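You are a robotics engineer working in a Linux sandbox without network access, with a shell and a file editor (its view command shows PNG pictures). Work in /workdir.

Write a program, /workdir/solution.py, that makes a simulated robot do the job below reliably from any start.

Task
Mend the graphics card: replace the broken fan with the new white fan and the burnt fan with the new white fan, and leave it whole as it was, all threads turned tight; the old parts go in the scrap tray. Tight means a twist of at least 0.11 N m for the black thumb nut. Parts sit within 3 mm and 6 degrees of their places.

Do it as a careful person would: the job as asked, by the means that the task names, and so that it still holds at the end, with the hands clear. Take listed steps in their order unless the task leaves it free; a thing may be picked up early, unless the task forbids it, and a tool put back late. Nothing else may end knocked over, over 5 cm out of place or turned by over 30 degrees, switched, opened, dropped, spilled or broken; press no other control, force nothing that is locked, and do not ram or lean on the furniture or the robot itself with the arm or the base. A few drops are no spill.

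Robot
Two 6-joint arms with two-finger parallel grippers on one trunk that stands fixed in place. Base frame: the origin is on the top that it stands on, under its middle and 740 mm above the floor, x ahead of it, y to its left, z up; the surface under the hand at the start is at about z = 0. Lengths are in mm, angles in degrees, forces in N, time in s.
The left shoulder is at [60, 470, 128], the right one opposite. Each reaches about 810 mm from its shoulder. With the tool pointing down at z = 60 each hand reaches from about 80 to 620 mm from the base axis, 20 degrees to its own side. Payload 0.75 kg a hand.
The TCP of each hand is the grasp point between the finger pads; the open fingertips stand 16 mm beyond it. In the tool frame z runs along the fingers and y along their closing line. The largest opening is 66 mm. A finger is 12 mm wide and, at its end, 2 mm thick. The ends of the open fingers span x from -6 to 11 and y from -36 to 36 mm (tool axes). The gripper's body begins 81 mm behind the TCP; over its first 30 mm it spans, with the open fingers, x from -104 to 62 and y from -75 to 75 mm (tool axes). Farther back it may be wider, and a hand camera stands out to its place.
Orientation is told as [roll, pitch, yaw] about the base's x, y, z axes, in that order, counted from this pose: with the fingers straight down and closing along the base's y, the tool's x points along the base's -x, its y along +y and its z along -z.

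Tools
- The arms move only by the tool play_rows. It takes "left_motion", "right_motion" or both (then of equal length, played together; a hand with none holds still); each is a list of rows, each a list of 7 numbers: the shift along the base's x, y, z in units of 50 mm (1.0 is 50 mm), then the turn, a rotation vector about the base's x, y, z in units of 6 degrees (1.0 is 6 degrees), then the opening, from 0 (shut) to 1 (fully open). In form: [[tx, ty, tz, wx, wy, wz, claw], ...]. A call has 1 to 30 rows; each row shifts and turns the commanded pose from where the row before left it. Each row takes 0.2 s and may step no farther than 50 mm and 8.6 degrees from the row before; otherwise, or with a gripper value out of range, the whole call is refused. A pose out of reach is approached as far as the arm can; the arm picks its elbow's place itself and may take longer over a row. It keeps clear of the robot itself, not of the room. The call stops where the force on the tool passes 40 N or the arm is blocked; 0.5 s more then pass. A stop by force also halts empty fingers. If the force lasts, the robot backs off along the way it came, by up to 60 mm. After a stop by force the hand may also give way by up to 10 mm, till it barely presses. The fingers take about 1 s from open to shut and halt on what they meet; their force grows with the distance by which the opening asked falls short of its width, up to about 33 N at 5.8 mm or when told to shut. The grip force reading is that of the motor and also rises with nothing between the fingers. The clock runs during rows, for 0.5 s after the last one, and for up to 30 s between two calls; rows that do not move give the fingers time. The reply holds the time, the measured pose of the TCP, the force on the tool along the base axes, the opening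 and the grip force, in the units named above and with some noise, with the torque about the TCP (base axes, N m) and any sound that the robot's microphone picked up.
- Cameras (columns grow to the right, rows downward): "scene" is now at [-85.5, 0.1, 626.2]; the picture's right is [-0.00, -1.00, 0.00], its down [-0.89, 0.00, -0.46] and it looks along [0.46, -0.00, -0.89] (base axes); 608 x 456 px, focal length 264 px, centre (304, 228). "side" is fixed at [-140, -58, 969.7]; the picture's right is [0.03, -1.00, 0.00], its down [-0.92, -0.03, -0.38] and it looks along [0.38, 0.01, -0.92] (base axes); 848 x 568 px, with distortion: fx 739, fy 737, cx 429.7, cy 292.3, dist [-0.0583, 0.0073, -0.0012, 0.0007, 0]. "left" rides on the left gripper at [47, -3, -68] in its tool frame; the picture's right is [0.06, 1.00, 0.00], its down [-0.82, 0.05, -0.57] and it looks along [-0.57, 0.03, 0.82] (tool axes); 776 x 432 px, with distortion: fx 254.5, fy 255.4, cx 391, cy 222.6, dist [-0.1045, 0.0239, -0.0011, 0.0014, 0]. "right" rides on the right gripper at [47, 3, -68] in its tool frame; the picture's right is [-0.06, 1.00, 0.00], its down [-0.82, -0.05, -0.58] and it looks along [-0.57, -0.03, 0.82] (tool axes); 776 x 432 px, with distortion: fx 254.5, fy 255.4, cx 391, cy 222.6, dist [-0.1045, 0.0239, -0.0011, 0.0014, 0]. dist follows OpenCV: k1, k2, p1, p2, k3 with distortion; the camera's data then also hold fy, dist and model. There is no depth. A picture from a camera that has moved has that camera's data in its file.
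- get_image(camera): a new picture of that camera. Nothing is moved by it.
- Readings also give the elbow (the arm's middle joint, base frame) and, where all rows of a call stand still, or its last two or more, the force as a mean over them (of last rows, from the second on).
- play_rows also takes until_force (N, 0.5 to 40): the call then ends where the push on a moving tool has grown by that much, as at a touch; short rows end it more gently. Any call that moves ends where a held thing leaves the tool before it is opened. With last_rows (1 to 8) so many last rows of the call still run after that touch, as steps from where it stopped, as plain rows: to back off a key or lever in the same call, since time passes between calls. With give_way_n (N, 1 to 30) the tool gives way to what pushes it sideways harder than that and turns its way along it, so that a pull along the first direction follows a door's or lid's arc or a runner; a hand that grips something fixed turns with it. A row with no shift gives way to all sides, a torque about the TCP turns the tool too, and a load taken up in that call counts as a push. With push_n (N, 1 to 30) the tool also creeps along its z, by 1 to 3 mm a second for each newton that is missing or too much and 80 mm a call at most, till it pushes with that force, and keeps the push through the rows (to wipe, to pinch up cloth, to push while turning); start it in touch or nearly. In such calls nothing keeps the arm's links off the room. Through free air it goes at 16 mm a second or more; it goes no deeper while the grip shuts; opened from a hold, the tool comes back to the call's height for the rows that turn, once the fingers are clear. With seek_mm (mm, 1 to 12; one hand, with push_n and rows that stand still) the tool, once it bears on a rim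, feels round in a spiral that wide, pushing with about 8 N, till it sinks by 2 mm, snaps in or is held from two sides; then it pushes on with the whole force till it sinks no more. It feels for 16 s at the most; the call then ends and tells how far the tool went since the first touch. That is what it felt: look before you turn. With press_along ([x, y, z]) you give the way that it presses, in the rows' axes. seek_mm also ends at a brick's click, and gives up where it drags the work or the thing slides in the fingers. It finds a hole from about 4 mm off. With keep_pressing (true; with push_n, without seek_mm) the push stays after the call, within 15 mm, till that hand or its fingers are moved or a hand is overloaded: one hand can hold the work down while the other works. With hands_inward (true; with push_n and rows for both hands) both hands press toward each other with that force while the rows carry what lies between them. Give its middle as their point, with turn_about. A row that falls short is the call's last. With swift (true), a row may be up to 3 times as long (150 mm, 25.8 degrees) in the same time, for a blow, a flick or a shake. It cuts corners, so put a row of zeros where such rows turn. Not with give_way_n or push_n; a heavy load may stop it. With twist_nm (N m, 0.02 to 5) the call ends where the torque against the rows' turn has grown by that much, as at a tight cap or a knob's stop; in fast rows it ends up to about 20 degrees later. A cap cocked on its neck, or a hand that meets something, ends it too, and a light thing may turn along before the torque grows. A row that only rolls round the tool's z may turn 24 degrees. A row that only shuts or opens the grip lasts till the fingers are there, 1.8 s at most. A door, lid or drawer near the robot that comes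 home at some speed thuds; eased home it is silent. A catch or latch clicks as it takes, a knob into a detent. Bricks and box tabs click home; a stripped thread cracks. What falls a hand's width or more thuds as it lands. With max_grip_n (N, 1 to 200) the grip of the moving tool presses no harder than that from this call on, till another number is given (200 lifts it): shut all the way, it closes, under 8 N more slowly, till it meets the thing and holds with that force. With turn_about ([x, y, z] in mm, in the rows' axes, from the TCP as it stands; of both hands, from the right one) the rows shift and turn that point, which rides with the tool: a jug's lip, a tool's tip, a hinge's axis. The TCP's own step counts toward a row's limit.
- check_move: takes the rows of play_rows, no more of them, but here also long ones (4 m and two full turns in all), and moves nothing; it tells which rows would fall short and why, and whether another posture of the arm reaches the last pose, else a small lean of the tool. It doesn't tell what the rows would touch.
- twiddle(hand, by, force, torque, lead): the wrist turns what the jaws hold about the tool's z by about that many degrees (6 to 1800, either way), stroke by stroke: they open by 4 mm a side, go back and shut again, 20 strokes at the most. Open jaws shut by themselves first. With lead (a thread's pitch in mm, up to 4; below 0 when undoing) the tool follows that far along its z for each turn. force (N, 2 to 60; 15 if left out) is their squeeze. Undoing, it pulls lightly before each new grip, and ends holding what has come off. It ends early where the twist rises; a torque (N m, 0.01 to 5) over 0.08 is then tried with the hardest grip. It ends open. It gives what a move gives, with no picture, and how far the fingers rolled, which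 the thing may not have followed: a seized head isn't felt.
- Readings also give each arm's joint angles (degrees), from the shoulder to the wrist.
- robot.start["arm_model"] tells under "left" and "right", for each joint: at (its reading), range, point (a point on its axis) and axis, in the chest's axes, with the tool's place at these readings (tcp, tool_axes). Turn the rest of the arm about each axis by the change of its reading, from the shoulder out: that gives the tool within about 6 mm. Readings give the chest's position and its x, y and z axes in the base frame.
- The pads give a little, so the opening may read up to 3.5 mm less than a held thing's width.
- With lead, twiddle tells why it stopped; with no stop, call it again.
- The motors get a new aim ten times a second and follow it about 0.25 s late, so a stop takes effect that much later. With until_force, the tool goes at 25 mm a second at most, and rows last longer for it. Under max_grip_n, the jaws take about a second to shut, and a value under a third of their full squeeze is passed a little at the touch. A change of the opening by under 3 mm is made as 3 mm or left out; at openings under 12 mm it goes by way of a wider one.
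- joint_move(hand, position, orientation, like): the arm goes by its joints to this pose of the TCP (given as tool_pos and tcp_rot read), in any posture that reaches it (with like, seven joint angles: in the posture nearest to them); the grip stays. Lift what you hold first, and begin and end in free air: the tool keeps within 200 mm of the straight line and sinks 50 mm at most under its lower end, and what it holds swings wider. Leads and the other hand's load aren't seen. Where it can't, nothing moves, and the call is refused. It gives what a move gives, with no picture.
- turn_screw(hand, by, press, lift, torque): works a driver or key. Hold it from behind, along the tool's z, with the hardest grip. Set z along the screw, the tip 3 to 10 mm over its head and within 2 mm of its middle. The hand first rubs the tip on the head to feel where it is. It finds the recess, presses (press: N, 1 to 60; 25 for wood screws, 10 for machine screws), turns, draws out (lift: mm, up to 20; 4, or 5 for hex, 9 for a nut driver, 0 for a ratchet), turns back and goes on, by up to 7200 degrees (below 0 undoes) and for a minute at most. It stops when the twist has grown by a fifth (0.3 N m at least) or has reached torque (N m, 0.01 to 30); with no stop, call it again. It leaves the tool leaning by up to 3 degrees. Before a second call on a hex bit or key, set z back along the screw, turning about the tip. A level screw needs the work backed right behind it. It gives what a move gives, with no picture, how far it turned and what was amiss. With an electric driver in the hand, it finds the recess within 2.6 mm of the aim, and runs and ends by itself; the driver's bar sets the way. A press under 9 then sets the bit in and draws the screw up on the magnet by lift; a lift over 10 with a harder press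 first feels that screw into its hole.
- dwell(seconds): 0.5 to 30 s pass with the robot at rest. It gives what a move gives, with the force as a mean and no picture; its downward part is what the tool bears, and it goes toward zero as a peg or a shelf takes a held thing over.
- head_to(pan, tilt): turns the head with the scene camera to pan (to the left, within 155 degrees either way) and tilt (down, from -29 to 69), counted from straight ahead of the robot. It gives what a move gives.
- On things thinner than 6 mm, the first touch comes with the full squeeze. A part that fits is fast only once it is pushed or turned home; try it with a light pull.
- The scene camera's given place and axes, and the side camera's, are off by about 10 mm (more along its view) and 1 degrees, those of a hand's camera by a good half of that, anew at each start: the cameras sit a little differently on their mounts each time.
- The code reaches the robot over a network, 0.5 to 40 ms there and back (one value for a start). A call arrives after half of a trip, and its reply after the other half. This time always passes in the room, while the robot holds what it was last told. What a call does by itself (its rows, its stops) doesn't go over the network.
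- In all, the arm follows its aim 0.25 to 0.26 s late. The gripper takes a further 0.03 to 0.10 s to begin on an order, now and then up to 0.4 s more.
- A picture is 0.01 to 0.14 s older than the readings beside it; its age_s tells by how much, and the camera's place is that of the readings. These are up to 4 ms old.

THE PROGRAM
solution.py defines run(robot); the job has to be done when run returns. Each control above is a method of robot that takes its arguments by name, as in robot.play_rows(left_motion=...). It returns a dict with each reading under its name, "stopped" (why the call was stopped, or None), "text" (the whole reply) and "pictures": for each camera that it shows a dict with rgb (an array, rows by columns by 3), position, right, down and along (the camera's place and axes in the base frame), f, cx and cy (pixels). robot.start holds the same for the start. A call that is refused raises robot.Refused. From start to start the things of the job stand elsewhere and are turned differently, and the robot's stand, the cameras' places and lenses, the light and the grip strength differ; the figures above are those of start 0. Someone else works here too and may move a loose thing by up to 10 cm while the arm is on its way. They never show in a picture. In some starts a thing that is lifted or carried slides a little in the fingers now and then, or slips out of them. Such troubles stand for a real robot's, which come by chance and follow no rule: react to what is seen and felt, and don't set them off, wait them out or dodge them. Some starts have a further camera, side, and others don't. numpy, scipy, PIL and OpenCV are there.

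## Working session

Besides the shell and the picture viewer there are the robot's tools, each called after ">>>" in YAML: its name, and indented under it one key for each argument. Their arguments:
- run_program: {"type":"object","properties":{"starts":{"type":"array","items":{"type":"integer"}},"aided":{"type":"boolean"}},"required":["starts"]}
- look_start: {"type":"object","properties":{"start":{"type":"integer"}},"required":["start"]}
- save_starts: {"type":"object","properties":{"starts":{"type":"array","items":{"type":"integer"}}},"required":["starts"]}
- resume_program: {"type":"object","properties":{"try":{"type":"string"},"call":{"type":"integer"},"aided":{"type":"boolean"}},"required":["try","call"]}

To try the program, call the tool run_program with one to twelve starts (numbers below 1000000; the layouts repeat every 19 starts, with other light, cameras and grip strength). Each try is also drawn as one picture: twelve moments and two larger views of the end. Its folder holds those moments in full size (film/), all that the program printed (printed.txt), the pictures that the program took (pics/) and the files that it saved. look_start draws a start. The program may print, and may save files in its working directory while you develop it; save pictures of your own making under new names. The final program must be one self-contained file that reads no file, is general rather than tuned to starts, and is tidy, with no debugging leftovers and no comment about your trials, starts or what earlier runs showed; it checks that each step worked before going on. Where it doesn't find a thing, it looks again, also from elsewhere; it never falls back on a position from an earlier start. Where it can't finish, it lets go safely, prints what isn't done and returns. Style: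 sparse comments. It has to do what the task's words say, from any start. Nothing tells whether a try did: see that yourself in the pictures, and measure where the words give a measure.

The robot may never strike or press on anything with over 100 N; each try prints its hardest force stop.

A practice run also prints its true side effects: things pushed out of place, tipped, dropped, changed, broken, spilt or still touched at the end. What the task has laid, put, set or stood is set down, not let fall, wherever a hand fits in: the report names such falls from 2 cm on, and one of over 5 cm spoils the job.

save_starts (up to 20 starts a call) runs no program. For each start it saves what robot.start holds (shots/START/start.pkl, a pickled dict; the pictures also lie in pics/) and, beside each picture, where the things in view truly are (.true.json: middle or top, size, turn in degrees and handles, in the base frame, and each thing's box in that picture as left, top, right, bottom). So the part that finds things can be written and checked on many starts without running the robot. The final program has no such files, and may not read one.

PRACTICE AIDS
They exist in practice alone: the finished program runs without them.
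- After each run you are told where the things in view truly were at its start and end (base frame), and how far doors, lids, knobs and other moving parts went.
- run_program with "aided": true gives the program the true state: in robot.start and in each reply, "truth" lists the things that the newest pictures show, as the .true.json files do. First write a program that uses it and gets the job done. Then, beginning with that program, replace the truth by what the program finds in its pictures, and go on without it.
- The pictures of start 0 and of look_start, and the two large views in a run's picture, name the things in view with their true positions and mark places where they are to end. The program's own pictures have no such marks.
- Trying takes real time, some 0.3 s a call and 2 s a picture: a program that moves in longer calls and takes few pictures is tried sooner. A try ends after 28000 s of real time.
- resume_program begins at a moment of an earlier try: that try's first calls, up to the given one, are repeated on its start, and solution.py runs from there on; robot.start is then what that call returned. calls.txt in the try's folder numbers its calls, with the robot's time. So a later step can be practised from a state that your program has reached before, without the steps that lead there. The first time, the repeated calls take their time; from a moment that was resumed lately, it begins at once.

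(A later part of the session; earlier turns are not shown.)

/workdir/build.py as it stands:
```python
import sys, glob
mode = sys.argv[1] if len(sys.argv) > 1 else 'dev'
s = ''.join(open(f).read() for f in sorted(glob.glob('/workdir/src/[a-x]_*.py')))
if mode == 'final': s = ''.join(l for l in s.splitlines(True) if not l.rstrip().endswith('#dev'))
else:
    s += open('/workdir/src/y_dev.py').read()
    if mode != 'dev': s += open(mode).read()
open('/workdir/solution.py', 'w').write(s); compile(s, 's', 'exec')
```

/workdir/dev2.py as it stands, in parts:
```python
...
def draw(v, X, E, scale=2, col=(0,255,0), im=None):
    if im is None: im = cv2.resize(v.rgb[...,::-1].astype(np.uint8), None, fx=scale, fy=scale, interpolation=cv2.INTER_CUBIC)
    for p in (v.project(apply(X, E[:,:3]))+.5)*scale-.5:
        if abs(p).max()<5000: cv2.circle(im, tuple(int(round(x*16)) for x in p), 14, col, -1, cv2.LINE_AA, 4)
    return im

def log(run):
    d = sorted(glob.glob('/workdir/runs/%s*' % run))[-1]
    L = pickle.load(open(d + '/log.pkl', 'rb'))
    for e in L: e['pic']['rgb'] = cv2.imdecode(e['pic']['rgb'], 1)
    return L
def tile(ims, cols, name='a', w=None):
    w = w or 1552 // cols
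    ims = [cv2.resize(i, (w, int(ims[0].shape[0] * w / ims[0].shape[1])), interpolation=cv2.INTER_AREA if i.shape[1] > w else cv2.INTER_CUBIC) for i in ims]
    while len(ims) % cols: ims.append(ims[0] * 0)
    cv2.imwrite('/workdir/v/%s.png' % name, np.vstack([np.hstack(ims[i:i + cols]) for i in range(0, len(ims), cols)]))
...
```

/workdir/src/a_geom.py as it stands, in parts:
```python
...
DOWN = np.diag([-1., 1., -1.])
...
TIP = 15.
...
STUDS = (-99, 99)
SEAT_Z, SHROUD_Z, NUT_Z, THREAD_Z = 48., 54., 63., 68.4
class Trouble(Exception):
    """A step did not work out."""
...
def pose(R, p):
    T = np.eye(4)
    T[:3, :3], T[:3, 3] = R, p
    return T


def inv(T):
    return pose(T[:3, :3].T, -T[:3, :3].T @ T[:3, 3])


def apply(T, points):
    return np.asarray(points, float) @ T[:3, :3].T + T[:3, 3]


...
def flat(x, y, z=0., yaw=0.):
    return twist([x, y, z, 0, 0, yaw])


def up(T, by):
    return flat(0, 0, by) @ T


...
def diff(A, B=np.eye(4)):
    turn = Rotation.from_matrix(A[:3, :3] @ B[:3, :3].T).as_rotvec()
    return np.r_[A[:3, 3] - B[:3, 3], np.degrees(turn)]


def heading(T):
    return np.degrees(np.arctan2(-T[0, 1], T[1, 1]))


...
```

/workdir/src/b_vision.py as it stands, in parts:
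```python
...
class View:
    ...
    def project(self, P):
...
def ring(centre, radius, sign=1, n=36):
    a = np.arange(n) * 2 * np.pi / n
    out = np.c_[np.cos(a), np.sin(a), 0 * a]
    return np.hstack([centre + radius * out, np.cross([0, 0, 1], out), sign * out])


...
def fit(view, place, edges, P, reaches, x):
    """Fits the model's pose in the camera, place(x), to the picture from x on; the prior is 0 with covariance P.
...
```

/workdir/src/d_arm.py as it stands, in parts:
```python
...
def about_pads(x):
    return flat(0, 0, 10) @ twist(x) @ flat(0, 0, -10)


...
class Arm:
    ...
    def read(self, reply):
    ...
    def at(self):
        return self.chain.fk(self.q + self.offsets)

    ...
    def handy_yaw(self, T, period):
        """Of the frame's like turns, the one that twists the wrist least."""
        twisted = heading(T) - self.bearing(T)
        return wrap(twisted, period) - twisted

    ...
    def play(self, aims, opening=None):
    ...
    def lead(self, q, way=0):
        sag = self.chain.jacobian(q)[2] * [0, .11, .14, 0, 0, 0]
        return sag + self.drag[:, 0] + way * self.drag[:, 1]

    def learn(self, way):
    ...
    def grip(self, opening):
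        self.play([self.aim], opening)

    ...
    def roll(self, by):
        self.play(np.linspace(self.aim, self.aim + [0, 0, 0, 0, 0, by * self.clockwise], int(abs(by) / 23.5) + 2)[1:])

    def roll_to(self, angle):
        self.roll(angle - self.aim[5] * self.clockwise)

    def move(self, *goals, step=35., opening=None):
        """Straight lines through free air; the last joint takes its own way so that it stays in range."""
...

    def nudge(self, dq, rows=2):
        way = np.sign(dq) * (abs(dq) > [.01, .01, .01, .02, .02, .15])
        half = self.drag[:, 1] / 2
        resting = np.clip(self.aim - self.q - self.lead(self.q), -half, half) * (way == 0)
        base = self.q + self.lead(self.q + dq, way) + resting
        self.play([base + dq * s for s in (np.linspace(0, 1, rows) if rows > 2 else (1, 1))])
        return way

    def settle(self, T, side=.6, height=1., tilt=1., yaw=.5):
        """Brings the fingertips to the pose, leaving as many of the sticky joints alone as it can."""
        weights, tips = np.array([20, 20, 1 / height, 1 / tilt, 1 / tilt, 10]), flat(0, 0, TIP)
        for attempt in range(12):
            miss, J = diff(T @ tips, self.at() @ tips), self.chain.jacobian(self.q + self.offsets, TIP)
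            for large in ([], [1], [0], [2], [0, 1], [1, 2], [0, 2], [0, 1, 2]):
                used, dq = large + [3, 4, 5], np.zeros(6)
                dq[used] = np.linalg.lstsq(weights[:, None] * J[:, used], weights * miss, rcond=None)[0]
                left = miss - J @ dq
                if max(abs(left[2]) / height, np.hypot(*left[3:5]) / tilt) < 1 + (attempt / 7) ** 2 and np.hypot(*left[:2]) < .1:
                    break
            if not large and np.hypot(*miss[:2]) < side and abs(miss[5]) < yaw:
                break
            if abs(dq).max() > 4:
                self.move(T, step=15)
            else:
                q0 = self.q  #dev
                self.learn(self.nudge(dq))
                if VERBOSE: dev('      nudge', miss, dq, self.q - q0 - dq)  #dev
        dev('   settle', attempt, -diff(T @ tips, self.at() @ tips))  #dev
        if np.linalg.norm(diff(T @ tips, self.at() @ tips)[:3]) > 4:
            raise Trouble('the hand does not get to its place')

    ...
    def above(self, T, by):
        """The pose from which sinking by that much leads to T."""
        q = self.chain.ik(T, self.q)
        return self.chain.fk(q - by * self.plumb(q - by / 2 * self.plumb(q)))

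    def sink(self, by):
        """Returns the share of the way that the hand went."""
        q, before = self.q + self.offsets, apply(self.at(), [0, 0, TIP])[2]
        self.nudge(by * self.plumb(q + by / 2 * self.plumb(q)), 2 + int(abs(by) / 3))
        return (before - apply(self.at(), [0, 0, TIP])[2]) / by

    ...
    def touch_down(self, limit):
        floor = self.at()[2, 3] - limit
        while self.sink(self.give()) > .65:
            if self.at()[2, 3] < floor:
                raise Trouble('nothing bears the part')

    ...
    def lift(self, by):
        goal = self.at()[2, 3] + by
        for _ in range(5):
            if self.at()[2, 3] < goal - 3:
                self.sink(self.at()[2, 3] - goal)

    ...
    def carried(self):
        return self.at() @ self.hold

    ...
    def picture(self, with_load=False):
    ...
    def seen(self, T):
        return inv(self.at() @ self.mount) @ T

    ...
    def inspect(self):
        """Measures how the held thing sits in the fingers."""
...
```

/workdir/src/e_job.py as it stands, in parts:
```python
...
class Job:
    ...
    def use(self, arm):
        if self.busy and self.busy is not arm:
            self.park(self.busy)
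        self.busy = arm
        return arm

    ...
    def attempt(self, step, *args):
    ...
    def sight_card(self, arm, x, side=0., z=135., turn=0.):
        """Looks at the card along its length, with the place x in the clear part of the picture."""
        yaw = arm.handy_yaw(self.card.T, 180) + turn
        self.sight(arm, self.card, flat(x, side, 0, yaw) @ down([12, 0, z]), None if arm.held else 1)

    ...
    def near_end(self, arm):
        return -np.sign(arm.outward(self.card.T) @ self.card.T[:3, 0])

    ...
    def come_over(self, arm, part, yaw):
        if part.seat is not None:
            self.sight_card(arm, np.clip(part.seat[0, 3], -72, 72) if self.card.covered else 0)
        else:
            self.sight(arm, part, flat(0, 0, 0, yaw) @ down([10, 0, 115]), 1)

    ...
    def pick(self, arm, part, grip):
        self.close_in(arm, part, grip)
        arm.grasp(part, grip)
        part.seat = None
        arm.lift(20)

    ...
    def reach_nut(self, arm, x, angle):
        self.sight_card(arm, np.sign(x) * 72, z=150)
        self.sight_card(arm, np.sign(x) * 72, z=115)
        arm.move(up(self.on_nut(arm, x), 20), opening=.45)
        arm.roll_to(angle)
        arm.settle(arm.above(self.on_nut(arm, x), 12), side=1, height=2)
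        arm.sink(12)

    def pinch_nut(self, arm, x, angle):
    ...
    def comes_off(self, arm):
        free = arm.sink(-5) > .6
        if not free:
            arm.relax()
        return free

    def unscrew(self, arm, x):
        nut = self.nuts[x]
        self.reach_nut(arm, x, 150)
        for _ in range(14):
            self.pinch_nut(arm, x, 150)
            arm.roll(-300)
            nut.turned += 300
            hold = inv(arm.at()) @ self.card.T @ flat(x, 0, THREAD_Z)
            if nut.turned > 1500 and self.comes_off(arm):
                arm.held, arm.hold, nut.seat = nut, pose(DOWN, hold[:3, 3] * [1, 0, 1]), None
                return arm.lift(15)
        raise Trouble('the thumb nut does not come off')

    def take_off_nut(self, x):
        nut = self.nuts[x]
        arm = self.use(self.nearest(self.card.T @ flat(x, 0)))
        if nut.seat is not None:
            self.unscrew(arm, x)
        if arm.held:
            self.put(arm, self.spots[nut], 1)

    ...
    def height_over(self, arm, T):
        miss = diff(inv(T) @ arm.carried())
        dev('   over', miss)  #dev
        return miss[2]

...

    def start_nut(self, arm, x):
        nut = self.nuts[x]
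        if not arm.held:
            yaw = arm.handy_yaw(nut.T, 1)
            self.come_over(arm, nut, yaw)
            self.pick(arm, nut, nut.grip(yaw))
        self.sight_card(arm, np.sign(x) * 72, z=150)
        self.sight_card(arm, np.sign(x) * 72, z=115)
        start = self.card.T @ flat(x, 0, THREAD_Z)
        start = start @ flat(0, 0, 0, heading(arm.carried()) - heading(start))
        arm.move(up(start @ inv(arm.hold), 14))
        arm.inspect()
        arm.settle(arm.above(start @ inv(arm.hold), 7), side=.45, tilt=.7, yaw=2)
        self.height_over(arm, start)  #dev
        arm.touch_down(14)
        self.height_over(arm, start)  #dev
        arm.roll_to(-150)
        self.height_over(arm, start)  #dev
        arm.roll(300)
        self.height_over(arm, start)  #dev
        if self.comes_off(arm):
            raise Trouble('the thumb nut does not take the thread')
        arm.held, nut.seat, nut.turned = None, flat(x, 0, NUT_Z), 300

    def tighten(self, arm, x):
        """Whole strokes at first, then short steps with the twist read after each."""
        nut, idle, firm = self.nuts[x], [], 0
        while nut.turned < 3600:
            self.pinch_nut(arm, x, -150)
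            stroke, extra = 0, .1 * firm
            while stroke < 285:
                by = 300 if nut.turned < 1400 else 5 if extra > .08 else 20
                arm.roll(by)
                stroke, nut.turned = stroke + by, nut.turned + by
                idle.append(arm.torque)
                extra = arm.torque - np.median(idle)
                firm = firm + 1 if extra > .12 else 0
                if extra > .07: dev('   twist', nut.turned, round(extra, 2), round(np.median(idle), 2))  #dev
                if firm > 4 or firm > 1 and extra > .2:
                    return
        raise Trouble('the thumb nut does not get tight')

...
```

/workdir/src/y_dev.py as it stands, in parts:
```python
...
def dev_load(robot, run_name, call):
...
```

```bash
cd /workdir && cat > ed.py <<'EOF'
def sub(f, a, b):
    f = '/workdir/src/' + f
    s = open(f).read(); assert s.count(a) == 1, (f, a, s.count(a)); open(f, 'w').write(s.replace(a, b))
def between(f, a, b, new):
    f = '/workdir/src/' + f
    s = open(f).read(); assert s.count(a) == 1, (a, s.count(a)); i = s.index(a); j = s.index(b, i + 1); open(f, 'w').write(s[:i] + new + s[j:])
EOF
python3 - <<'EOF'
exec(open('/workdir/ed.py').read())
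between('d_arm.py', '    def nudge(', '    def settle(', '''    def nudge(self, dq, rows=2, shake=0.):
        """A small step of the joints; a shake of the last one frees the wrist, which then needs no lead."""
        sticky = np.r_[1, 1, 1, [not shake] * 3]
        way = np.sign(dq) * (abs(dq) > [.01, .01, .01, .02, .02, .15]) * sticky
        half = self.drag[:, 1] / 2
        resting = np.clip(self.aim - self.q - self.lead(self.q), -half, half) * (way == 0) * sticky
        aims = self.q + self.lead(self.q + dq, way) + resting + np.outer(np.linspace(0, 1, rows) if rows > 2 else (1, 1), dq)
        aims[0, 5] += shake
        self.play(aims)
        return way

''')
sub('d_arm.py', 'self.learn(self.nudge(dq))', 'self.learn(self.nudge(dq, shake=1.5))')
between('e_job.py', '    def unscrew(', '    def take_off_nut(', '''    def unscrew(self, arm, x):
        nut = self.nuts[x]
        self.reach_nut(arm, x, 150)
        for _ in range(14):
            self.pinch_nut(arm, x, 150)
            if nut.turned > 1200:
                arm.sink(-1)
            arm.roll(-300)
            nut.turned += 300
            hold = inv(arm.at()) @ self.card.T @ flat(x, 0, THREAD_Z)
            if nut.turned > 1500 and self.comes_off(arm):
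                arm.held, arm.hold, nut.seat = nut, pose(DOWN, hold[:3, 3] * [1, 0, 1]), None
                return arm.lift(15)
        raise Trouble('the thumb nut does not come off')

''')
between('e_job.py', '    def start_nut(', '    def tighten(', '''    def start_nut(self, arm, x):
        nut = self.nuts[x]
        if not arm.held:
            yaw = arm.handy_yaw(nut.T, 1)
            self.come_over(arm, nut, yaw)
            self.pick(arm, nut, nut.grip(yaw))
        self.sight_card(arm, np.sign(x) * 72, z=150)
        self.sight_card(arm, np.sign(x) * 72, z=115)
        start = self.card.T @ flat(x, 0, THREAD_Z)
        arm.move(up(start @ flat(0, 0, 0, heading(arm.carried()) - heading(start)) @ inv(arm.hold), 14))
        arm.inspect()
        for k in range(8):
            arm.roll_to(-150)
            aim = start @ flat(0, 0, 0, 137 * k) @ flat(.5 * np.sqrt(k), 0)
            aim = flat(*aim[:3, 3], heading(arm.carried()))
            arm.settle(arm.above(aim @ inv(arm.hold), 7), side=.5, yaw=2)
            self.height_over(arm, start)  #dev
            arm.touch_down(14)
            if self.height_over(arm, start) < 1.8:
                arm.roll(300)
                if not self.comes_off(arm):
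                    arm.held, nut.seat, nut.turned = None, flat(x, 0, NUT_Z), 300
                    return
            arm.lift(8)
        raise Trouble('the thumb nut does not take the thread')

''')
EOF
cat > exp.py <<'EOF'
def main(robot):
    job, name, args = dev_load(robot, '019', 381)
    for x in STUDS: job.attempt(job.put_on_nut, x)
    job.use(None)
EOF
python3 build.py exp.py
```

```text
(no output)
```

>>> resume_program:
  try: "019_start0"
  call: 381
  aided: true

```text
start 0: the program ran to its end; ended at 865 s after 296 calls; force stops 0; side effects: none; picture: runs/026_start0/film.png
truly, at the start (base frame, mm): clamped graphics card middle [241.0, -37.0, 36.0], turned -85.0 degrees; white fan middle [219.0, 310.0, 10.0], turned -85.0 degrees; white fan middle [241.0, -37.0, 54.0], turned -85.0 degrees; white fan middle [239.0, 243.0, 10.0], turned -173.0 degrees; red shroud middle [241.0, -37.0, 59.0], turned -85.0 degrees; black thumb nut middle [232.0, 62.0, 72.0], turned -85.0 degrees; black thumb nut middle [250.0, -135.0, 72.0], turned -85.0 degrees; broken fan middle [236.0, 21.0, 54.0], turned -85.0 degrees; burnt fan middle [246.0, -95.0, 54.0], turned -85.0 degrees; vga scrap top [248.0, -337.0, 4.0], turned -79.0 degrees; graphics card leaflet middle [475.0, -76.0, 133.0], turned -89.0 degrees; scrap tray middle [248.0, -337.0, 14.0], turned -79.0 degrees; spares tray middle [223.0, 268.0, 6.0], turned -85.0 degrees
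truly, at the end (base frame, mm): clamped graphics card middle [241.0, -37.0, 36.0], turned -85.0 degrees; white fan middle [236.0, 21.0, 54.0], turned -85.0 degrees; white fan middle [241.0, -37.0, 54.0], turned -85.0 degrees; white fan middle [247.0, -95.0, 54.0], turned -85.0 degrees; red shroud middle [241.0, -36.0, 59.0], turned -84.0 degrees; black thumb nut middle [232.0, 62.0, 72.0], turned 142.0 degrees; black thumb nut middle [250.0, -135.0, 72.0], turned 135.0 degrees; broken fan middle [241.0, -286.0, 10.0], turned -80.0 degrees; burnt fan middle [255.0, -364.0, 10.0], turned -79.0 degrees; vga scrap top [249.0, -337.0, 4.0], turned -79.0 degrees; orange staff t-shirt middle [327.0, 597.0, 48.0], its own corners (two of the hem, then the upper outer ends) [[336.0, 503.0, 8.0], [308.0, 607.0, 6.0], [457.0, 517.0, 16.0], [268.0, 528.0, 5.0]], the middle of its top edge [360.0, 708.0, 8.0], 12% lying open; scrap tray middle [249.0, -337.0, 14.0], turned -79.0 degrees; wash basket middle [350.0, 605.0, 35.0], turned -90.0 degrees; spares tray middle [222.0, 268.0, 6.0], turned -85.0 degrees; yellow cloth middle [293.0, -687.0, 18.0], its own corners [[178.0, -702.0, 2.0], [280.0, -682.0, 1.0], [345.0, -609.0, 6.0], [255.0, -739.0, 2.0]], 22% lying open; graphics card leaflet middle [475.0, -76.0, 133.0], turned -89.0 degrees
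0.89  0.03  0.12  0.2 ]
   settle 2 [-0.28 -0.39 -0.47 -0.15  0.23  0.2 ]
   settle 4 [-0.02 -0.51 -0.47 -0.23  0.45  0.3 ]
   twist 2160 0.1 0.1
   twist 2165 0.13 0.1
   twist 2170 0.2 0.1
   twist 2175 0.24 0.1
STEP put_on_nut 99 t 672.7 527.0
   call 509
   look #5 right thumb nut s=1.01 [ 3. -2.  0.] 36 1.00 off [-0.03  0.36  0.29 -0.97  1.63 -2.58] m [-0.07  0.02  0.02 -0.11  0.04] T [  28.47 -147.68    1.18   95.43    0.  ]
   look #6 right thumb nut s=1.10 [-2. -1.  0.] 36 1.00 off [-0.05  0.36  0.24 -0.95  1.64 -2.58] m [-0.07  0.02  0.02 -0.11  0.04] T [  28.33 -148.03    1.23   95.43    0.  ]
   settle 1 [-0.33  0.38 -0.17 -0.09  0.06  0.03]
   settle 3 [-0.57  0.11 -0.26 -0.09  0.16 -0.35]
   look #7 right graphics card s=0.82 [ 2. -6.  0.] 115 1.00 off [-0.04  0.22  0.16 -0.89  1.45 -2.58] m [-0.07  0.02  0.02 -0.11  0.04] T [238.56 -37.41  -0.   -84.96   0.  ]
   look #8 right graphics card s=0.83 [2. 0. 0.] 109 1.00 off [-0.12  0.26  0.1  -0.84  1.57 -2.59] m [-0.07  0.02  0.02 -0.11  0.04] T [238.3  -37.85  -0.   -85.02   0.  ]
   inspect thumb nut [-0.5  -0.08  1.38  0.01 -0.05 -0.  ] 19 0.95
   settle 5 [ 0.36 -0.04  0.6  -0.24 -0.18 -0.47]
   over [  0.02   0.43   7.6    0.33   0.71 -63.03]
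   over [ -0.16   0.63   3.53   0.23   0.39 -62.93]
   settle 11 [ 0.49 -0.41  0.09 -0.13 -0.34 -0.24]
   over [  0.02   0.89   7.08   0.43   0.88 -62.63]
   over [ -0.89   1.85   4.58   0.42   0.88 -62.52]
   settle 3 [ 0.17  0.2  -0.61 -0.1   0.06 -0.23]
   over [ -0.21  -0.47   6.39   0.04   0.73 -61.92]
   over [ -1.5    0.24   4.47   0.01   0.88 -61.91]
   settle 11 [ 0.81  0.7  -0.33 -0.02 -0.49 -0.37]
   over [ -0.16   1.66   6.67   0.53   1.05 -62.22]
   over [ -0.95   2.09   4.56   0.44   1.11 -62.21]
   settle 1 [ 0.12  0.43  0.34  0.31 -0.07 -0.04]
   over [ -1.54   0.09   7.34  -0.03   1.17 -62.21]
   over [ -2.     1.     4.65  -0.01   1.02 -62.11]
   settle 11 [ 0.94 -0.42  0.42 -0.4  -0.25 -0.46]
   over [  1.38   0.34   7.42   0.48   0.59 -62.44]
   over [  0.34  -0.01   0.2    0.26  -0.28 -62.24]
   settle 0 [-0.15  0.44 -0.09 -0.11 -0.11  0.  ]
   settle 2 [ 0.17  0.35 -0.5  -0.06 -0.21 -0.21]
   settle 0 [-0.21  0.35 -0.9  -0.07  0.03 -0.  ]
   settle 6 [ 0.12 -0.1   0.48  0.11 -0.1  -0.1 ]
   settle 2 [ 0.33  0.23 -0.24  0.24 -0.46  0.1 ]
   twist 1600 0.08 0.07
   settle 1 [ 0.09  0.56 -0.75  0.34 -0.63  0.19]
   twist 1865 0.08 0.09
   settle 1 [ 0.31 -0.02 -0.71  0.04 -0.94 -0.01]
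   twist 2185 0.22 0.09
   twist 2190 0.21 0.09
```

```bash
cd /workdir && cut -c1-200 runs/026_start0/printed.txt
```

```text
STEP put_on_nut -99 t 491.3 523.1
   call 381
   look #0 left thumb nut s=1.09 [0. 2. 0.] 35 0.97 off [ 0.26  0.42 -0.65 -0.01 -0.82 -0.3 ] m [ 0.15 -0.02  0.01  0.21 -0.02] T [115.88  96.77  -0.01 -80.67   0.  ]
   look #1 left thumb nut s=1.12 [-2.  1.  0.] 33 0.92 off [ 0.22  0.56 -0.65  0.1  -0.56 -0.3 ] m [ 0.15 -0.02  0.02  0.21 -0.02] T [115.13  98.23  -0.08 -80.67   0.  ]
   settle 1 [-0.42 -0.44  0.39 -0.09  0.06 -0.3 ]
   settle 11 [ 0.17 -0.54 -0.59 -0.34 -0.07  0.31]
   look #2 left graphics card s=0.84 [-6.  6.  0.] 98 1.00 off [ 0.18  0.56 -0.68  0.25 -1.23 -0.31] m [ 0.15 -0.02  0.02  0.21 -0.02] T [243.59 -38.05  -0.   -84.61   0.  ]
   look #3 left graphics card s=0.74 [-2.  0.  0.] 97 1.00 off [ 0.15  0.5  -0.72  0.42 -1.03 -0.31] m [ 0.15 -0.02  0.02  0.21 -0.02] T [243.06 -37.45  -0.   -84.54   0.  ]
   inspect thumb nut [-0.37  0.    1.22 -0.02 -0.04  0.  ] 21 1.0
   settle 1 [-0.26 -0.39  0.89 -0.35  0.33  0.11]
   over [  0.48  -0.31   7.9   -1.47   0.08 168.51]
   over [  1.02   0.84  -0.49  -0.81   0.59 168.62]
   settle 0 [ 0.29 -0.51 -0.77 -0.23  0.44  0.  ]
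   settle 8 [ 0.04  0.25 -0.69 -0.01  0.63  0.3 ]
   settle 8 [ 0.13 -0.42 -0.77 -0.3   0.76  0.4 ]
   settle 1 [-0.09 -0.04 -0.69  0.04  0.22  0.1 ]
   settle 1 [ 0.24 -0.34 -0.89  0.03  0.12  0.2 ]
   settle 2 [-0.28 -0.39 -0.47 -0.15  0.23  0.2 ]
   settle 4 [-0.02 -0.51 -0.47 -0.23  0.45  0.3 ]
   twist 2160 0.1 0.1
   twist 2165 0.13 0.1
   twist 2170 0.2 0.1
   twist 2175 0.24 0.1
STEP put_on_nut 99 t 672.7 527.0
   call 509
   look #5 right thumb nut s=1.01 [ 3. -2.  0.] 36 1.00 off [-0.03  0.36  0.29 -0.97  1.63 -2.58] m [-0.07  0.02  0.02 -0.11  0.04] T [  28.47 -147.68    1.18   95.43    0.  ]
   look #6 right thumb nut s=1.10 [-2. -1.  0.] 36 1.00 off [-0.05  0.36  0.24 -0.95  1.64 -2.58] m [-0.07  0.02  0.02 -0.11  0.04] T [  28.33 -148.03    1.23   95.43    0.  ]
   settle 1 [-0.33  0.38 -0.17 -0.09  0.06  0.03]
   settle 3 [-0.57  0.11 -0.26 -0.09  0.16 -0.35]
   look #7 right graphics card s=0.82 [ 2. -6.  0.] 115 1.00 off [-0.04  0.22  0.16 -0.89  1.45 -2.58] m [-0.07  0.02  0.02 -0.11  0.04] T [238.56 -37.41  -0.   -84.96   0.  ]
   look #8 right graphics card s=0.83 [2. 0. 0.] 109 1.00 off [-0.12  0.26  0.1  -0.84  1.57 -2.59] m [-0.07  0.02  0.02 -0.11  0.04] T [238.3  -37.85  -0.   -85.02   0.  ]
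   inspect thumb nut [-0.5  -0.08  1.38  0.01 -0.05 -0.  ] 19 0.95
   settle 5 [ 0.36 -0.04  0.6  -0.24 -0.18 -0.47]
   over [  0.02   0.43   7.6    0.33   0.71 -63.03]
   over [ -0.16   0.63   3.53   0.23   0.39 -62.93]
   settle 11 [ 0.49 -0.41  0.09 -0.13 -0.34 -0.24]
   over [  0.02   0.89   7.08   0.43   0.88 -62.63]
   over [ -0.89   1.85   4.58   0.42   0.88 -62.52]
   settle 3 [ 0.17  0.2  -0.61 -0.1   0.06 -0.23]
   over [ -0.21  -0.47   6.39   0.04   0.73 -61.92]
   over [ -1.5    0.24   4.47   0.01   0.88 -61.91]
   settle 11 [ 0.81  0.7  -0.33 -0.02 -0.49 -0.37]
   over [ -0.16   1.66   6.67   0.53   1.05 -62.22]
   over [ -0.95   2.09   4.56   0.44   1.11 -62.21]
   settle 1 [ 0.12  0.43  0.34  0.31 -0.07 -0.04]
   over [ -1.54   0.09   7.34  -0.03   1.17 -62.21]
   over [ -2.     1.     4.65  -0.01   1.02 -62.11]
   settle 11 [ 0.94 -0.42  0.42 -0.4  -0.25 -0.46]
   over [  1.38   0.34   7.42   0.48   0.59 -62.44]
   over [  0.34  -0.01   0.2    0.26  -0.28 -62.24]
   settle 0 [-0.15  0.44 -0.09 -0.11 -0.11  0.  ]
   settle 2 [ 0.17  0.35 -0.5  -0.06 -0.21 -0.21]
   settle 0 [-0.21  0.35 -0.9  -0.07  0.03 -0.  ]
   settle 6 [ 0.12 -0.1   0.48  0.11 -0.1  -0.1 ]
   settle 2 [ 0.33  0.23 -0.24  0.24 -0.46  0.1 ]
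   twist 1600 0.08 0.07
   settle 1 [ 0.09  0.56 -0.75  0.34 -0.63  0.19]
   twist 1865 0.08 0.09
   settle 1 [ 0.31 -0.02 -0.71  0.04 -0.94 -0.01]
   twist 2185 0.22 0.09
   twist 2190 0.21 0.09
```

```bash
cd /workdir && cat > t3.py <<'EOF'
exec(open('/workdir/dev2.py').read())
ims=[]
def crop(e,T,x,zs=(72,63)):
    v=View(e['pic']); X=inv(e['at']@e['M'])@T
    uv=v.project(apply(X,[x,0,66])); u0,v0=uv.astype(int); r=22
    if not(r<u0<776-r and r<v0<432-r): return
    im=draw(v,X,np.vstack([ring([x,0,72],2.5,1,12),ring([x,0,63],2.5,1,12)]),scale=10)
    ims.append(cv2.resize(im[(v0-r)*10:(v0+r)*10,(u0-r)*10:(u0+r)*10],(388,388)))
L = log('026')
for i in (2,3,7,8): crop(L[i],L[i]['T'],-99 if i<5 else 99)
L = log('018')
for i in (24,25,32,33,35,37,38,45,46,48):
    for x in STUDS: crop(L[i],L[i]['T'],x)
tile(ims[:16],4)
EOF
python3 t3.py
```

```text
(no output)
```

View /workdir/v/a.png

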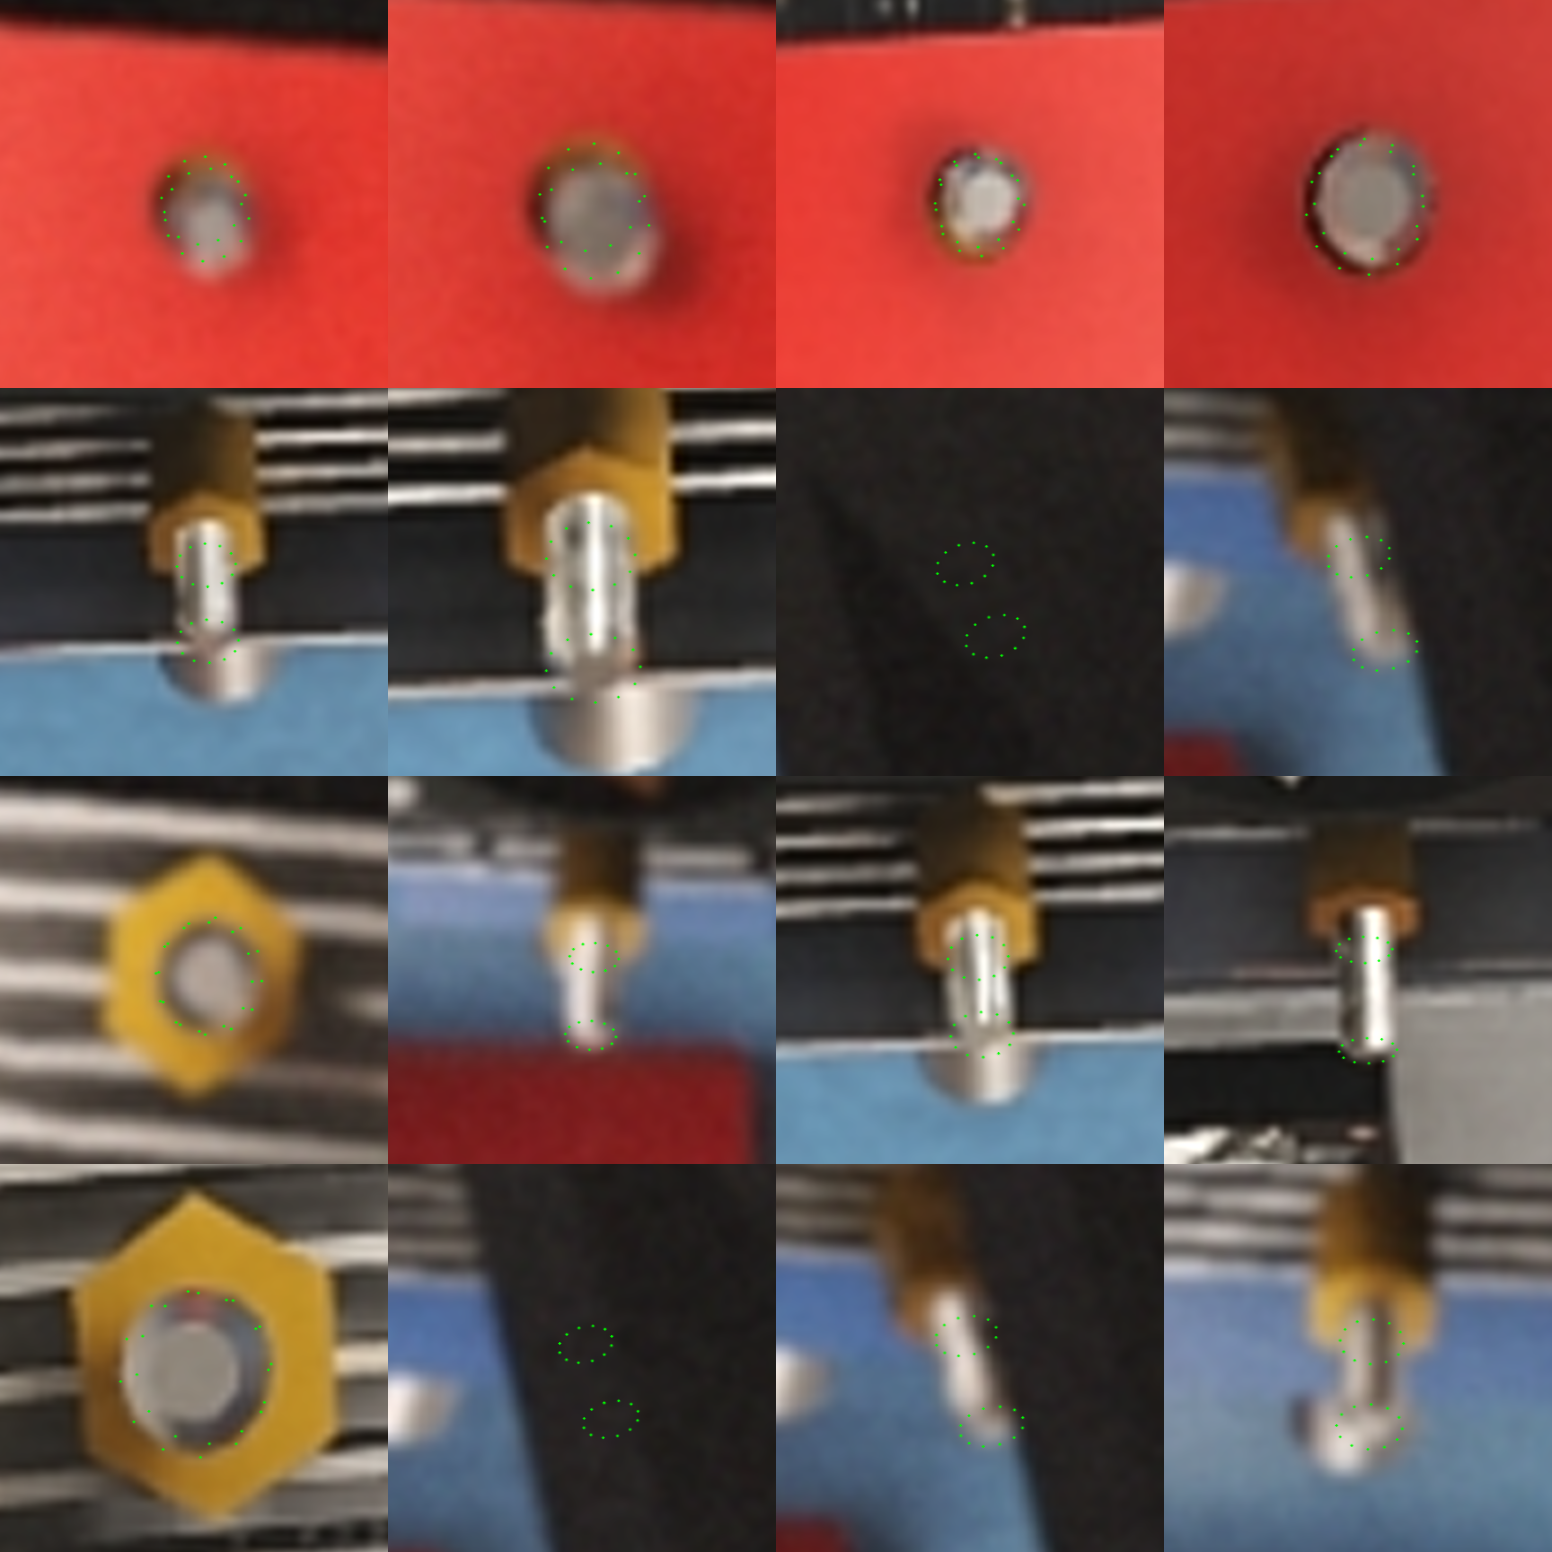

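```bash
cd /workdir && cat > exp.py <<'EOF'
def main(robot):
    job = Job(robot)
    for arm in job.arms: job.attempt(job.wake, arm)
    job.attempt(job.survey)
    for arm in job.arms:
        job.attempt(job.study_card, arm)
        x = 40 * job.near_end(arm)
        job.sight_card(arm, x, z=115)
        C = job.card.T
        def measure(tag):
            view = arm.picture(); X0 = arm.seen(C)
            x, P, n, share = fit(view, lambda x: inv(arm.mount) @ about_pads(x) @ arm.mount @ X0, job.card.edges, np.diag([4, 4, 4, 1, 1, 1.]) ** 2, (10, 6, 3, 2), np.zeros(6))
            true = C @ inv(about_pads(x) @ arm.mount @ X0)
            print(arm.hand, tag, 'roll %.0f' % (arm.q[5] * arm.clockwise), diff(true @ flat(0, 0, TIP), arm.at() @ flat(0, 0, TIP)), n, np.sqrt(np.diag(P))[:4])
        home = arm.at()
        for a in (0, 50, 100, 150, 100, 50, 0, -50, -100, -150, -100, -50, 0):
            arm.roll_to(a); measure('roll')
        for d in ([20, 0, 0], [-20, 0, 0], [0, 20, 0], [0, -20, 0], [0, 0, 20], [0, 0, -8]) * 2:
            arm.move(flat(*d) @ home, home); measure(d)
EOF
python3 build.py exp.py
```

```text
(no output)
```

>>> run_program:
  starts: [0,21]
  aided: true

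```text
start 0: the program ran to its end; ended at 119 s after 141 calls; force stops 0; side effects: none; picture: runs/027_start0/film.png
truly, at the start (base frame, mm): clamped graphics card middle [241.0, -37.0, 36.0], turned -85.0 degrees; white fan middle [219.0, 310.0, 10.0], turned -85.0 degrees; white fan middle [241.0, -37.0, 54.0], turned -85.0 degrees; white fan middle [239.0, 243.0, 10.0], turned -173.0 degrees; red shroud middle [241.0, -37.0, 59.0], turned -85.0 degrees; black thumb nut middle [232.0, 62.0, 72.0], turned -85.0 degrees; black thumb nut middle [250.0, -135.0, 72.0], turned -85.0 degrees; broken fan middle [236.0, 21.0, 54.0], turned -85.0 degrees; burnt fan middle [246.0, -95.0, 54.0], turned -85.0 degrees; vga scrap top [248.0, -337.0, 4.0], turned -79.0 degrees; graphics card leaflet middle [475.0, -76.0, 133.0], turned -89.0 degrees; scrap tray middle [248.0, -337.0, 14.0], turned -79.0 degrees; spares tray middle [223.0, 268.0, 6.0], turned -85.0 degrees
truly, at the end (base frame, mm): clamped graphics card middle [241.0, -37.0, 36.0], turned -85.0 degrees; white fan middle [219.0, 310.0, 10.0], turned -85.0 degrees; white fan middle [241.0, -37.0, 54.0], turned -85.0 degrees; white fan middle [239.0, 243.0, 10.0], turned -173.0 degrees; red shroud middle [241.0, -37.0, 59.0], turned -85.0 degrees; black thumb nut middle [232.0, 62.0, 72.0], turned -85.0 degrees; black thumb nut middle [250.0, -135.0, 72.0], turned -85.0 degrees; broken fan middle [236.0, 21.0, 54.0], turned -85.0 degrees; burnt fan middle [246.0, -95.0, 54.0], turned -85.0 degrees; vga scrap top [248.0, -337.0, 4.0], turned -79.0 degrees; graphics card leaflet middle [475.0, -76.0, 133.0], turned -89.0 degrees; orange staff t-shirt middle [327.0, 597.0,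 48.0], its own corners (two of the hem, then the upper outer ends) [[336.0, 503.0, 8.0], [308.0, 607.0, 6.0], [457.0, 517.0, 16.0], [268.0, 528.0, 5.0]], the middle of its top edge [360.0, 708.0, 8.0], 12% lying open; wash basket middle [350.0, 605.0, 35.0], turned -90.0 degrees; scrap tray middle [248.0, -337.0, 14.0], turned -79.0 degrees; spares tray middle [223.0, 268.0, 6.0], turned -85.0 degrees
ay([234.15, 215.7 , 174.76], dtype=float32), 0: array([247.15, 243.09, 234.67], dtype=float32), 58: array([123.64,  81.55,  55.53], dtype=float32)} -58 58
   look #42 right graphics card s=0.91 [2. 0. 0.] 168 1.00 off [-0.05 -0.22  0.81 -0.86  1.4  -2.52] m [-0.08  0.03 -0.   -0.16  0.06] T [236.42 -41.15   0.   -85.34   0.  ]
right roll roll -0 [-0.22 -0.06 -0.04 -0.01  0.1   0.04] 177 [0.18 0.33 0.21 0.37]
right roll roll 49 [-0.26 -0.19  0.38 -0.16  0.29 -0.15] 154 [0.26 0.22 0.14 0.14]
right roll roll 99 [ 0.3  -0.29  0.52 -0.02  0.93 -0.06] 150 [0.28 0.24 0.17 0.26]
right roll roll 150 [-0.15 -0.82  0.32  0.21  0.02 -0.03] 115 [0.24 0.44 0.17 0.53]
right roll roll 101 [ 0.44 -0.32  0.65 -0.01  0.94  0.02] 148 [0.28 0.25 0.17 0.27]
right roll roll 51 [-0.29  0.19  0.33 -0.11  0.37  0.02] 151 [0.26 0.22 0.15 0.15]
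right roll roll 0 [-0.17  0.09 -0.17  0.1   0.13  0.06] 147 [0.19 0.33 0.21 0.37]
right roll roll -49 [-0.34  0.06 -0.18  0.09 -0.1   0.1 ] 168 [0.2  0.36 0.19 0.41]
right roll roll -99 [ 0.58 -0.48  1.08  0.35  0.24 -0.08] 134 [0.31 0.28 0.18 0.23]
right roll roll -149 [-0.53 -0.65  0.96  0.13 -1.18  0.02] 163 [0.28 0.19 0.18 0.2 ]
right roll roll -101 [ 0.77 -0.48  1.16  0.38  0.34 -0.18] 132 [0.32 0.29 0.19 0.23]
right roll roll -50 [-0.18  0.01 -0.14  0.02 -0.12 -0.08] 169 [0.2  0.36 0.19 0.4 ]
right roll roll -1 [ 0.    0.11 -0.22  0.05  0.13 -0.01] 177 [0.18 0.33 0.21 0.37]
right [20, 0, 0] roll -26 [-0.32 -0.03 -0.04 -0.01  0.08 -0.01] 167 [0.18 0.36 0.16 0.45]
right [-20, 0, 0] roll -26 [-0.34 -0.14 -0.1  -0.02  0.09  0.03] 169 [0.19 0.39 0.17 0.45]
right [0, 20, 0] roll -26 [-0.2   0.05 -0.13  0.03  0.04  0.02] 169 [0.18 0.37 0.16 0.45]
right [0, -20, 0] roll -26 [-0.21 -0.07 -0.09 -0.01  0.1   0.03] 168 [0.18 0.38 0.16 0.45]
right [0, 0, 20] roll -26 [-0.1   0.11 -0.13  0.01 -0.01  0.03] 169 [0.18 0.38 0.16 0.45]
right [0, 0, -8] roll -26 [-0.06  0.15 -0.17  0.    0.16  0.07] 169 [0.18 0.38 0.16 0.45]
right [20, 0, 0] roll -26 [-0.47 -0.12 -0.28 -0.03  0.08  0.  ] 169 [0.18 0.38 0.16 0.45]
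right [-20, 0, 0] roll -26 [-0.26  0.22  0.05  0.04  0.03  0.06] 167 [0.18 0.39 0.17 0.46]
right [0, 20, 0] roll -26 [-0.29  0.25 -0.13  0.02  0.04  0.08] 168 [0.19 0.38 0.16 0.45]
right [0, -20, 0] roll -27 [-0.26  0.04 -0.07 -0.02  0.1   0.  ] 168 [0.18 0.39 0.16 0.45]
right [0, 0, 20] roll -26 [-0.32 -0.22 -0.1  -0.02  0.03  0.02] 169 [0.18 0.36 0.16 0.44]
right [0, 0, -8] roll -26 [-0.25 -0.2  -0.23 -0.01  0.04  0.06] 168 [0.18 0.38 0.16 0.45]

start 21: the program ran to its end; ended at 115 s after 139 calls; force stops 0; side effects: none; picture: runs/027_start21/film.png
truly, at the start (base frame, mm): clamped graphics card middle [220.0, 34.0, 36.0], turned -108.0 degrees; white fan middle [249.0, 402.0, 10.0], turned -119.0 degrees; white fan middle [220.0, 34.0, 54.0], turned -108.0 degrees; white fan middle [209.0, 328.0, 10.0], turned -119.0 degrees; red shroud middle [220.0, 34.0, 59.0], turned -108.0 degrees; black thumb nut middle [250.0, 128.0, 72.0], turned -108.0 degrees; black thumb nut middle [189.0, -61.0, 72.0], turned -108.0 degrees; broken fan middle [237.0, 89.0, 54.0], turned -108.0 degrees; burnt fan middle [202.0, -22.0, 54.0], turned -108.0 degrees; vga scrap top [249.0, -243.0, 4.0], turned -74.0 degrees; graphics card leaflet middle [476.0, 109.0, 133.0], turned -82.0 degrees; scrap tray middle [249.0, -243.0, 14.0], turned -74.0 degrees; spares tray middle [229.0, 365.0, 6.0], turned -119.0 degrees
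truly, at the end (base frame, mm): clamped graphics card middle [220.0, 34.0, 36.0], turned -108.0 degrees; white fan middle [249.0, 402.0, 10.0], turned -119.0 degrees; white fan middle [220.0, 34.0, 54.0], turned -108.0 degrees; white fan middle [209.0, 328.0, 10.0], turned -119.0 degrees; red shroud middle [220.0, 34.0, 59.0], turned -108.0 degrees; black thumb nut middle [250.0, 128.0, 72.0], turned -108.0 degrees; black thumb nut middle [189.0, -61.0, 72.0], turned -108.0 degrees; broken fan middle [237.0, 89.0, 54.0], turned -108.0 degrees; burnt fan middle [202.0, -22.0, 54.0], turned -108.0 degrees; vga scrap top [249.0, -243.0, 4.0], turned -74.0 degrees; spares tray middle [229.0, 365.0, 6.0], turned -119.0 degrees; scrap tray middle [249.0, -243.0, 14.0], turned -74.0 degrees; graphics card leaflet middle [476.0, 109.0, 133.0], turned -82.0 degrees; orange staff t-shirt middle [327.0, 697.0, 48.0], its own corners (two of the hem, then the upper outer ends) [[336.0, 603.0, 8.0], [308.0, 707.0, 6.0], [457.0, 617.0, 16.0], [268.0, 628.0, 5.0]], the middle of its top edge [360.0, 808.0, 8.0], 12% lying open; wash basket middle [350.0, 705.0, 35.0], turned -90.0 degrees
8.87    0.  ]
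   hubs {-58: array([235.68, 203.12, 157.82], dtype=float32), 0: array([254.54, 236.2 , 218.6 ], dtype=float32), 58: array([133.24,  84.78,  57.36], dtype=float32)} -58 58
   look #41 right graphics card s=0.91 [0. 0. 0.] 178 1.00 off [ 0.66  0.37  0.4  -4.51  1.56 -2.43] m [ 0.13  0.04  0.01 -0.08 -0.01] T [ 219.3    26.27    0.   -108.9     0.  ]
right roll roll 0 [ 0.14  0.15 -0.12 -0.02  0.03 -0.13] 174 [0.18 0.39 0.16 0.46]
right roll roll 50 [0.49 0.32 0.6  0.39 0.61 0.77] 151 [0.24 0.31 0.16 0.32]
right roll roll 99 [0.36 0.01 0.32 0.11 0.13 0.55] 171 [0.23 0.17 0.18 0.11]
right roll roll 149 [ 0.8  -0.46  0.51  0.4   0.56  0.29] 132 [0.26 0.3  0.23 0.36]
right roll roll 100 [ 0.94  0.09  0.58  0.11  0.06 -1.13] 173 [0.23 0.18 0.2  0.12]
right roll roll 50 [ 0.38 -0.19  0.64  0.26  0.57 -0.84] 154 [0.25 0.28 0.16 0.3 ]
right roll roll 0 [ 0.11  0.28  0.07  0.02  0.01 -0.63] 171 [0.19 0.39 0.16 0.46]
right roll roll -49 [-0.32  0.1   0.92 -0.21 -1.   -0.5 ] 152 [0.31 0.36 0.23 0.36]
right roll roll -100 [ 0.59 -0.14  1.15 -0.51 -0.53 -0.65] 154 [0.26 0.17 0.24 0.16]
right roll roll -150 [-0.16 -0.61  0.05  0.01 -0.43 -0.21] 125 [0.23 0.36 0.21 0.42]
right roll roll -101 [ 0.14 -0.19  1.03 -0.41 -0.52  0.64] 159 [0.26 0.17 0.23 0.16]
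right roll roll -51 [ 0.44  0.48  0.97 -0.01 -0.42  0.74] 145 [0.31 0.32 0.21 0.34]
right roll roll -1 [ 0.1   0.36 -0.13  0.03 -0.06  0.57] 171 [0.19 0.39 0.17 0.46]
right [20, 0, 0] roll 4 [ 0.12  0.17 -0.3   0.02 -0.04  0.02] 170 [0.18 0.35 0.15 0.45]
right [-20, 0, 0] roll 4 [-0.04 -0.01  0.05  0.12 -0.07 -0.15] 179 [0.16 0.4  0.16 0.46]
right [0, 20, 0] roll 4 [-0.08  0.87  0.08  0.03 -0.06 -0.02] 173 [0.18 0.39 0.16 0.46]
right [0, -20, 0] roll 3 [ 0.17  0.22  0.05 -0.   -0.08 -0.02] 179 [0.16 0.4  0.16 0.46]
right [0, 0, 20] roll 4 [ 0.18  0.21 -0.04 -0.02 -0.13 -0.02] 177 [0.17 0.39 0.16 0.46]
right [0, 0, -8] roll 4 [ 0.05  0.36 -0.34 -0.05 -0.04  0.03] 179 [0.17 0.39 0.16 0.46]
right [20, 0, 0] roll 4 [-0.12  0.13  0.02  0.06 -0.03  0.01] 177 [0.17 0.39 0.16 0.46]
right [-20, 0, 0] roll 4 [ 0.01  0.29  0.35 -0.04 -0.11  0.01] 177 [0.17 0.38 0.16 0.46]
right [0, 20, 0] roll 3 [ 0.08  0.21  0.21 -0.01 -0.08 -0.02] 177 [0.17 0.38 0.16 0.46]
right [0, -20, 0] roll 4 [ 0.11  0.14 -0.07 -0.05 -0.07 -0.02] 173 [0.18 0.38 0.16 0.45]
right [0, 0, 20] roll 4 [ 0.28  0.25  0.1   0.03 -0.07  0.02] 174 [0.18 0.39 0.16 0.46]
right [0, 0, -8] roll 4 [ 0.17  0.34 -0.23 -0.   -0.08  0.03] 172 [0.19 0.4  0.16 0.46]
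```

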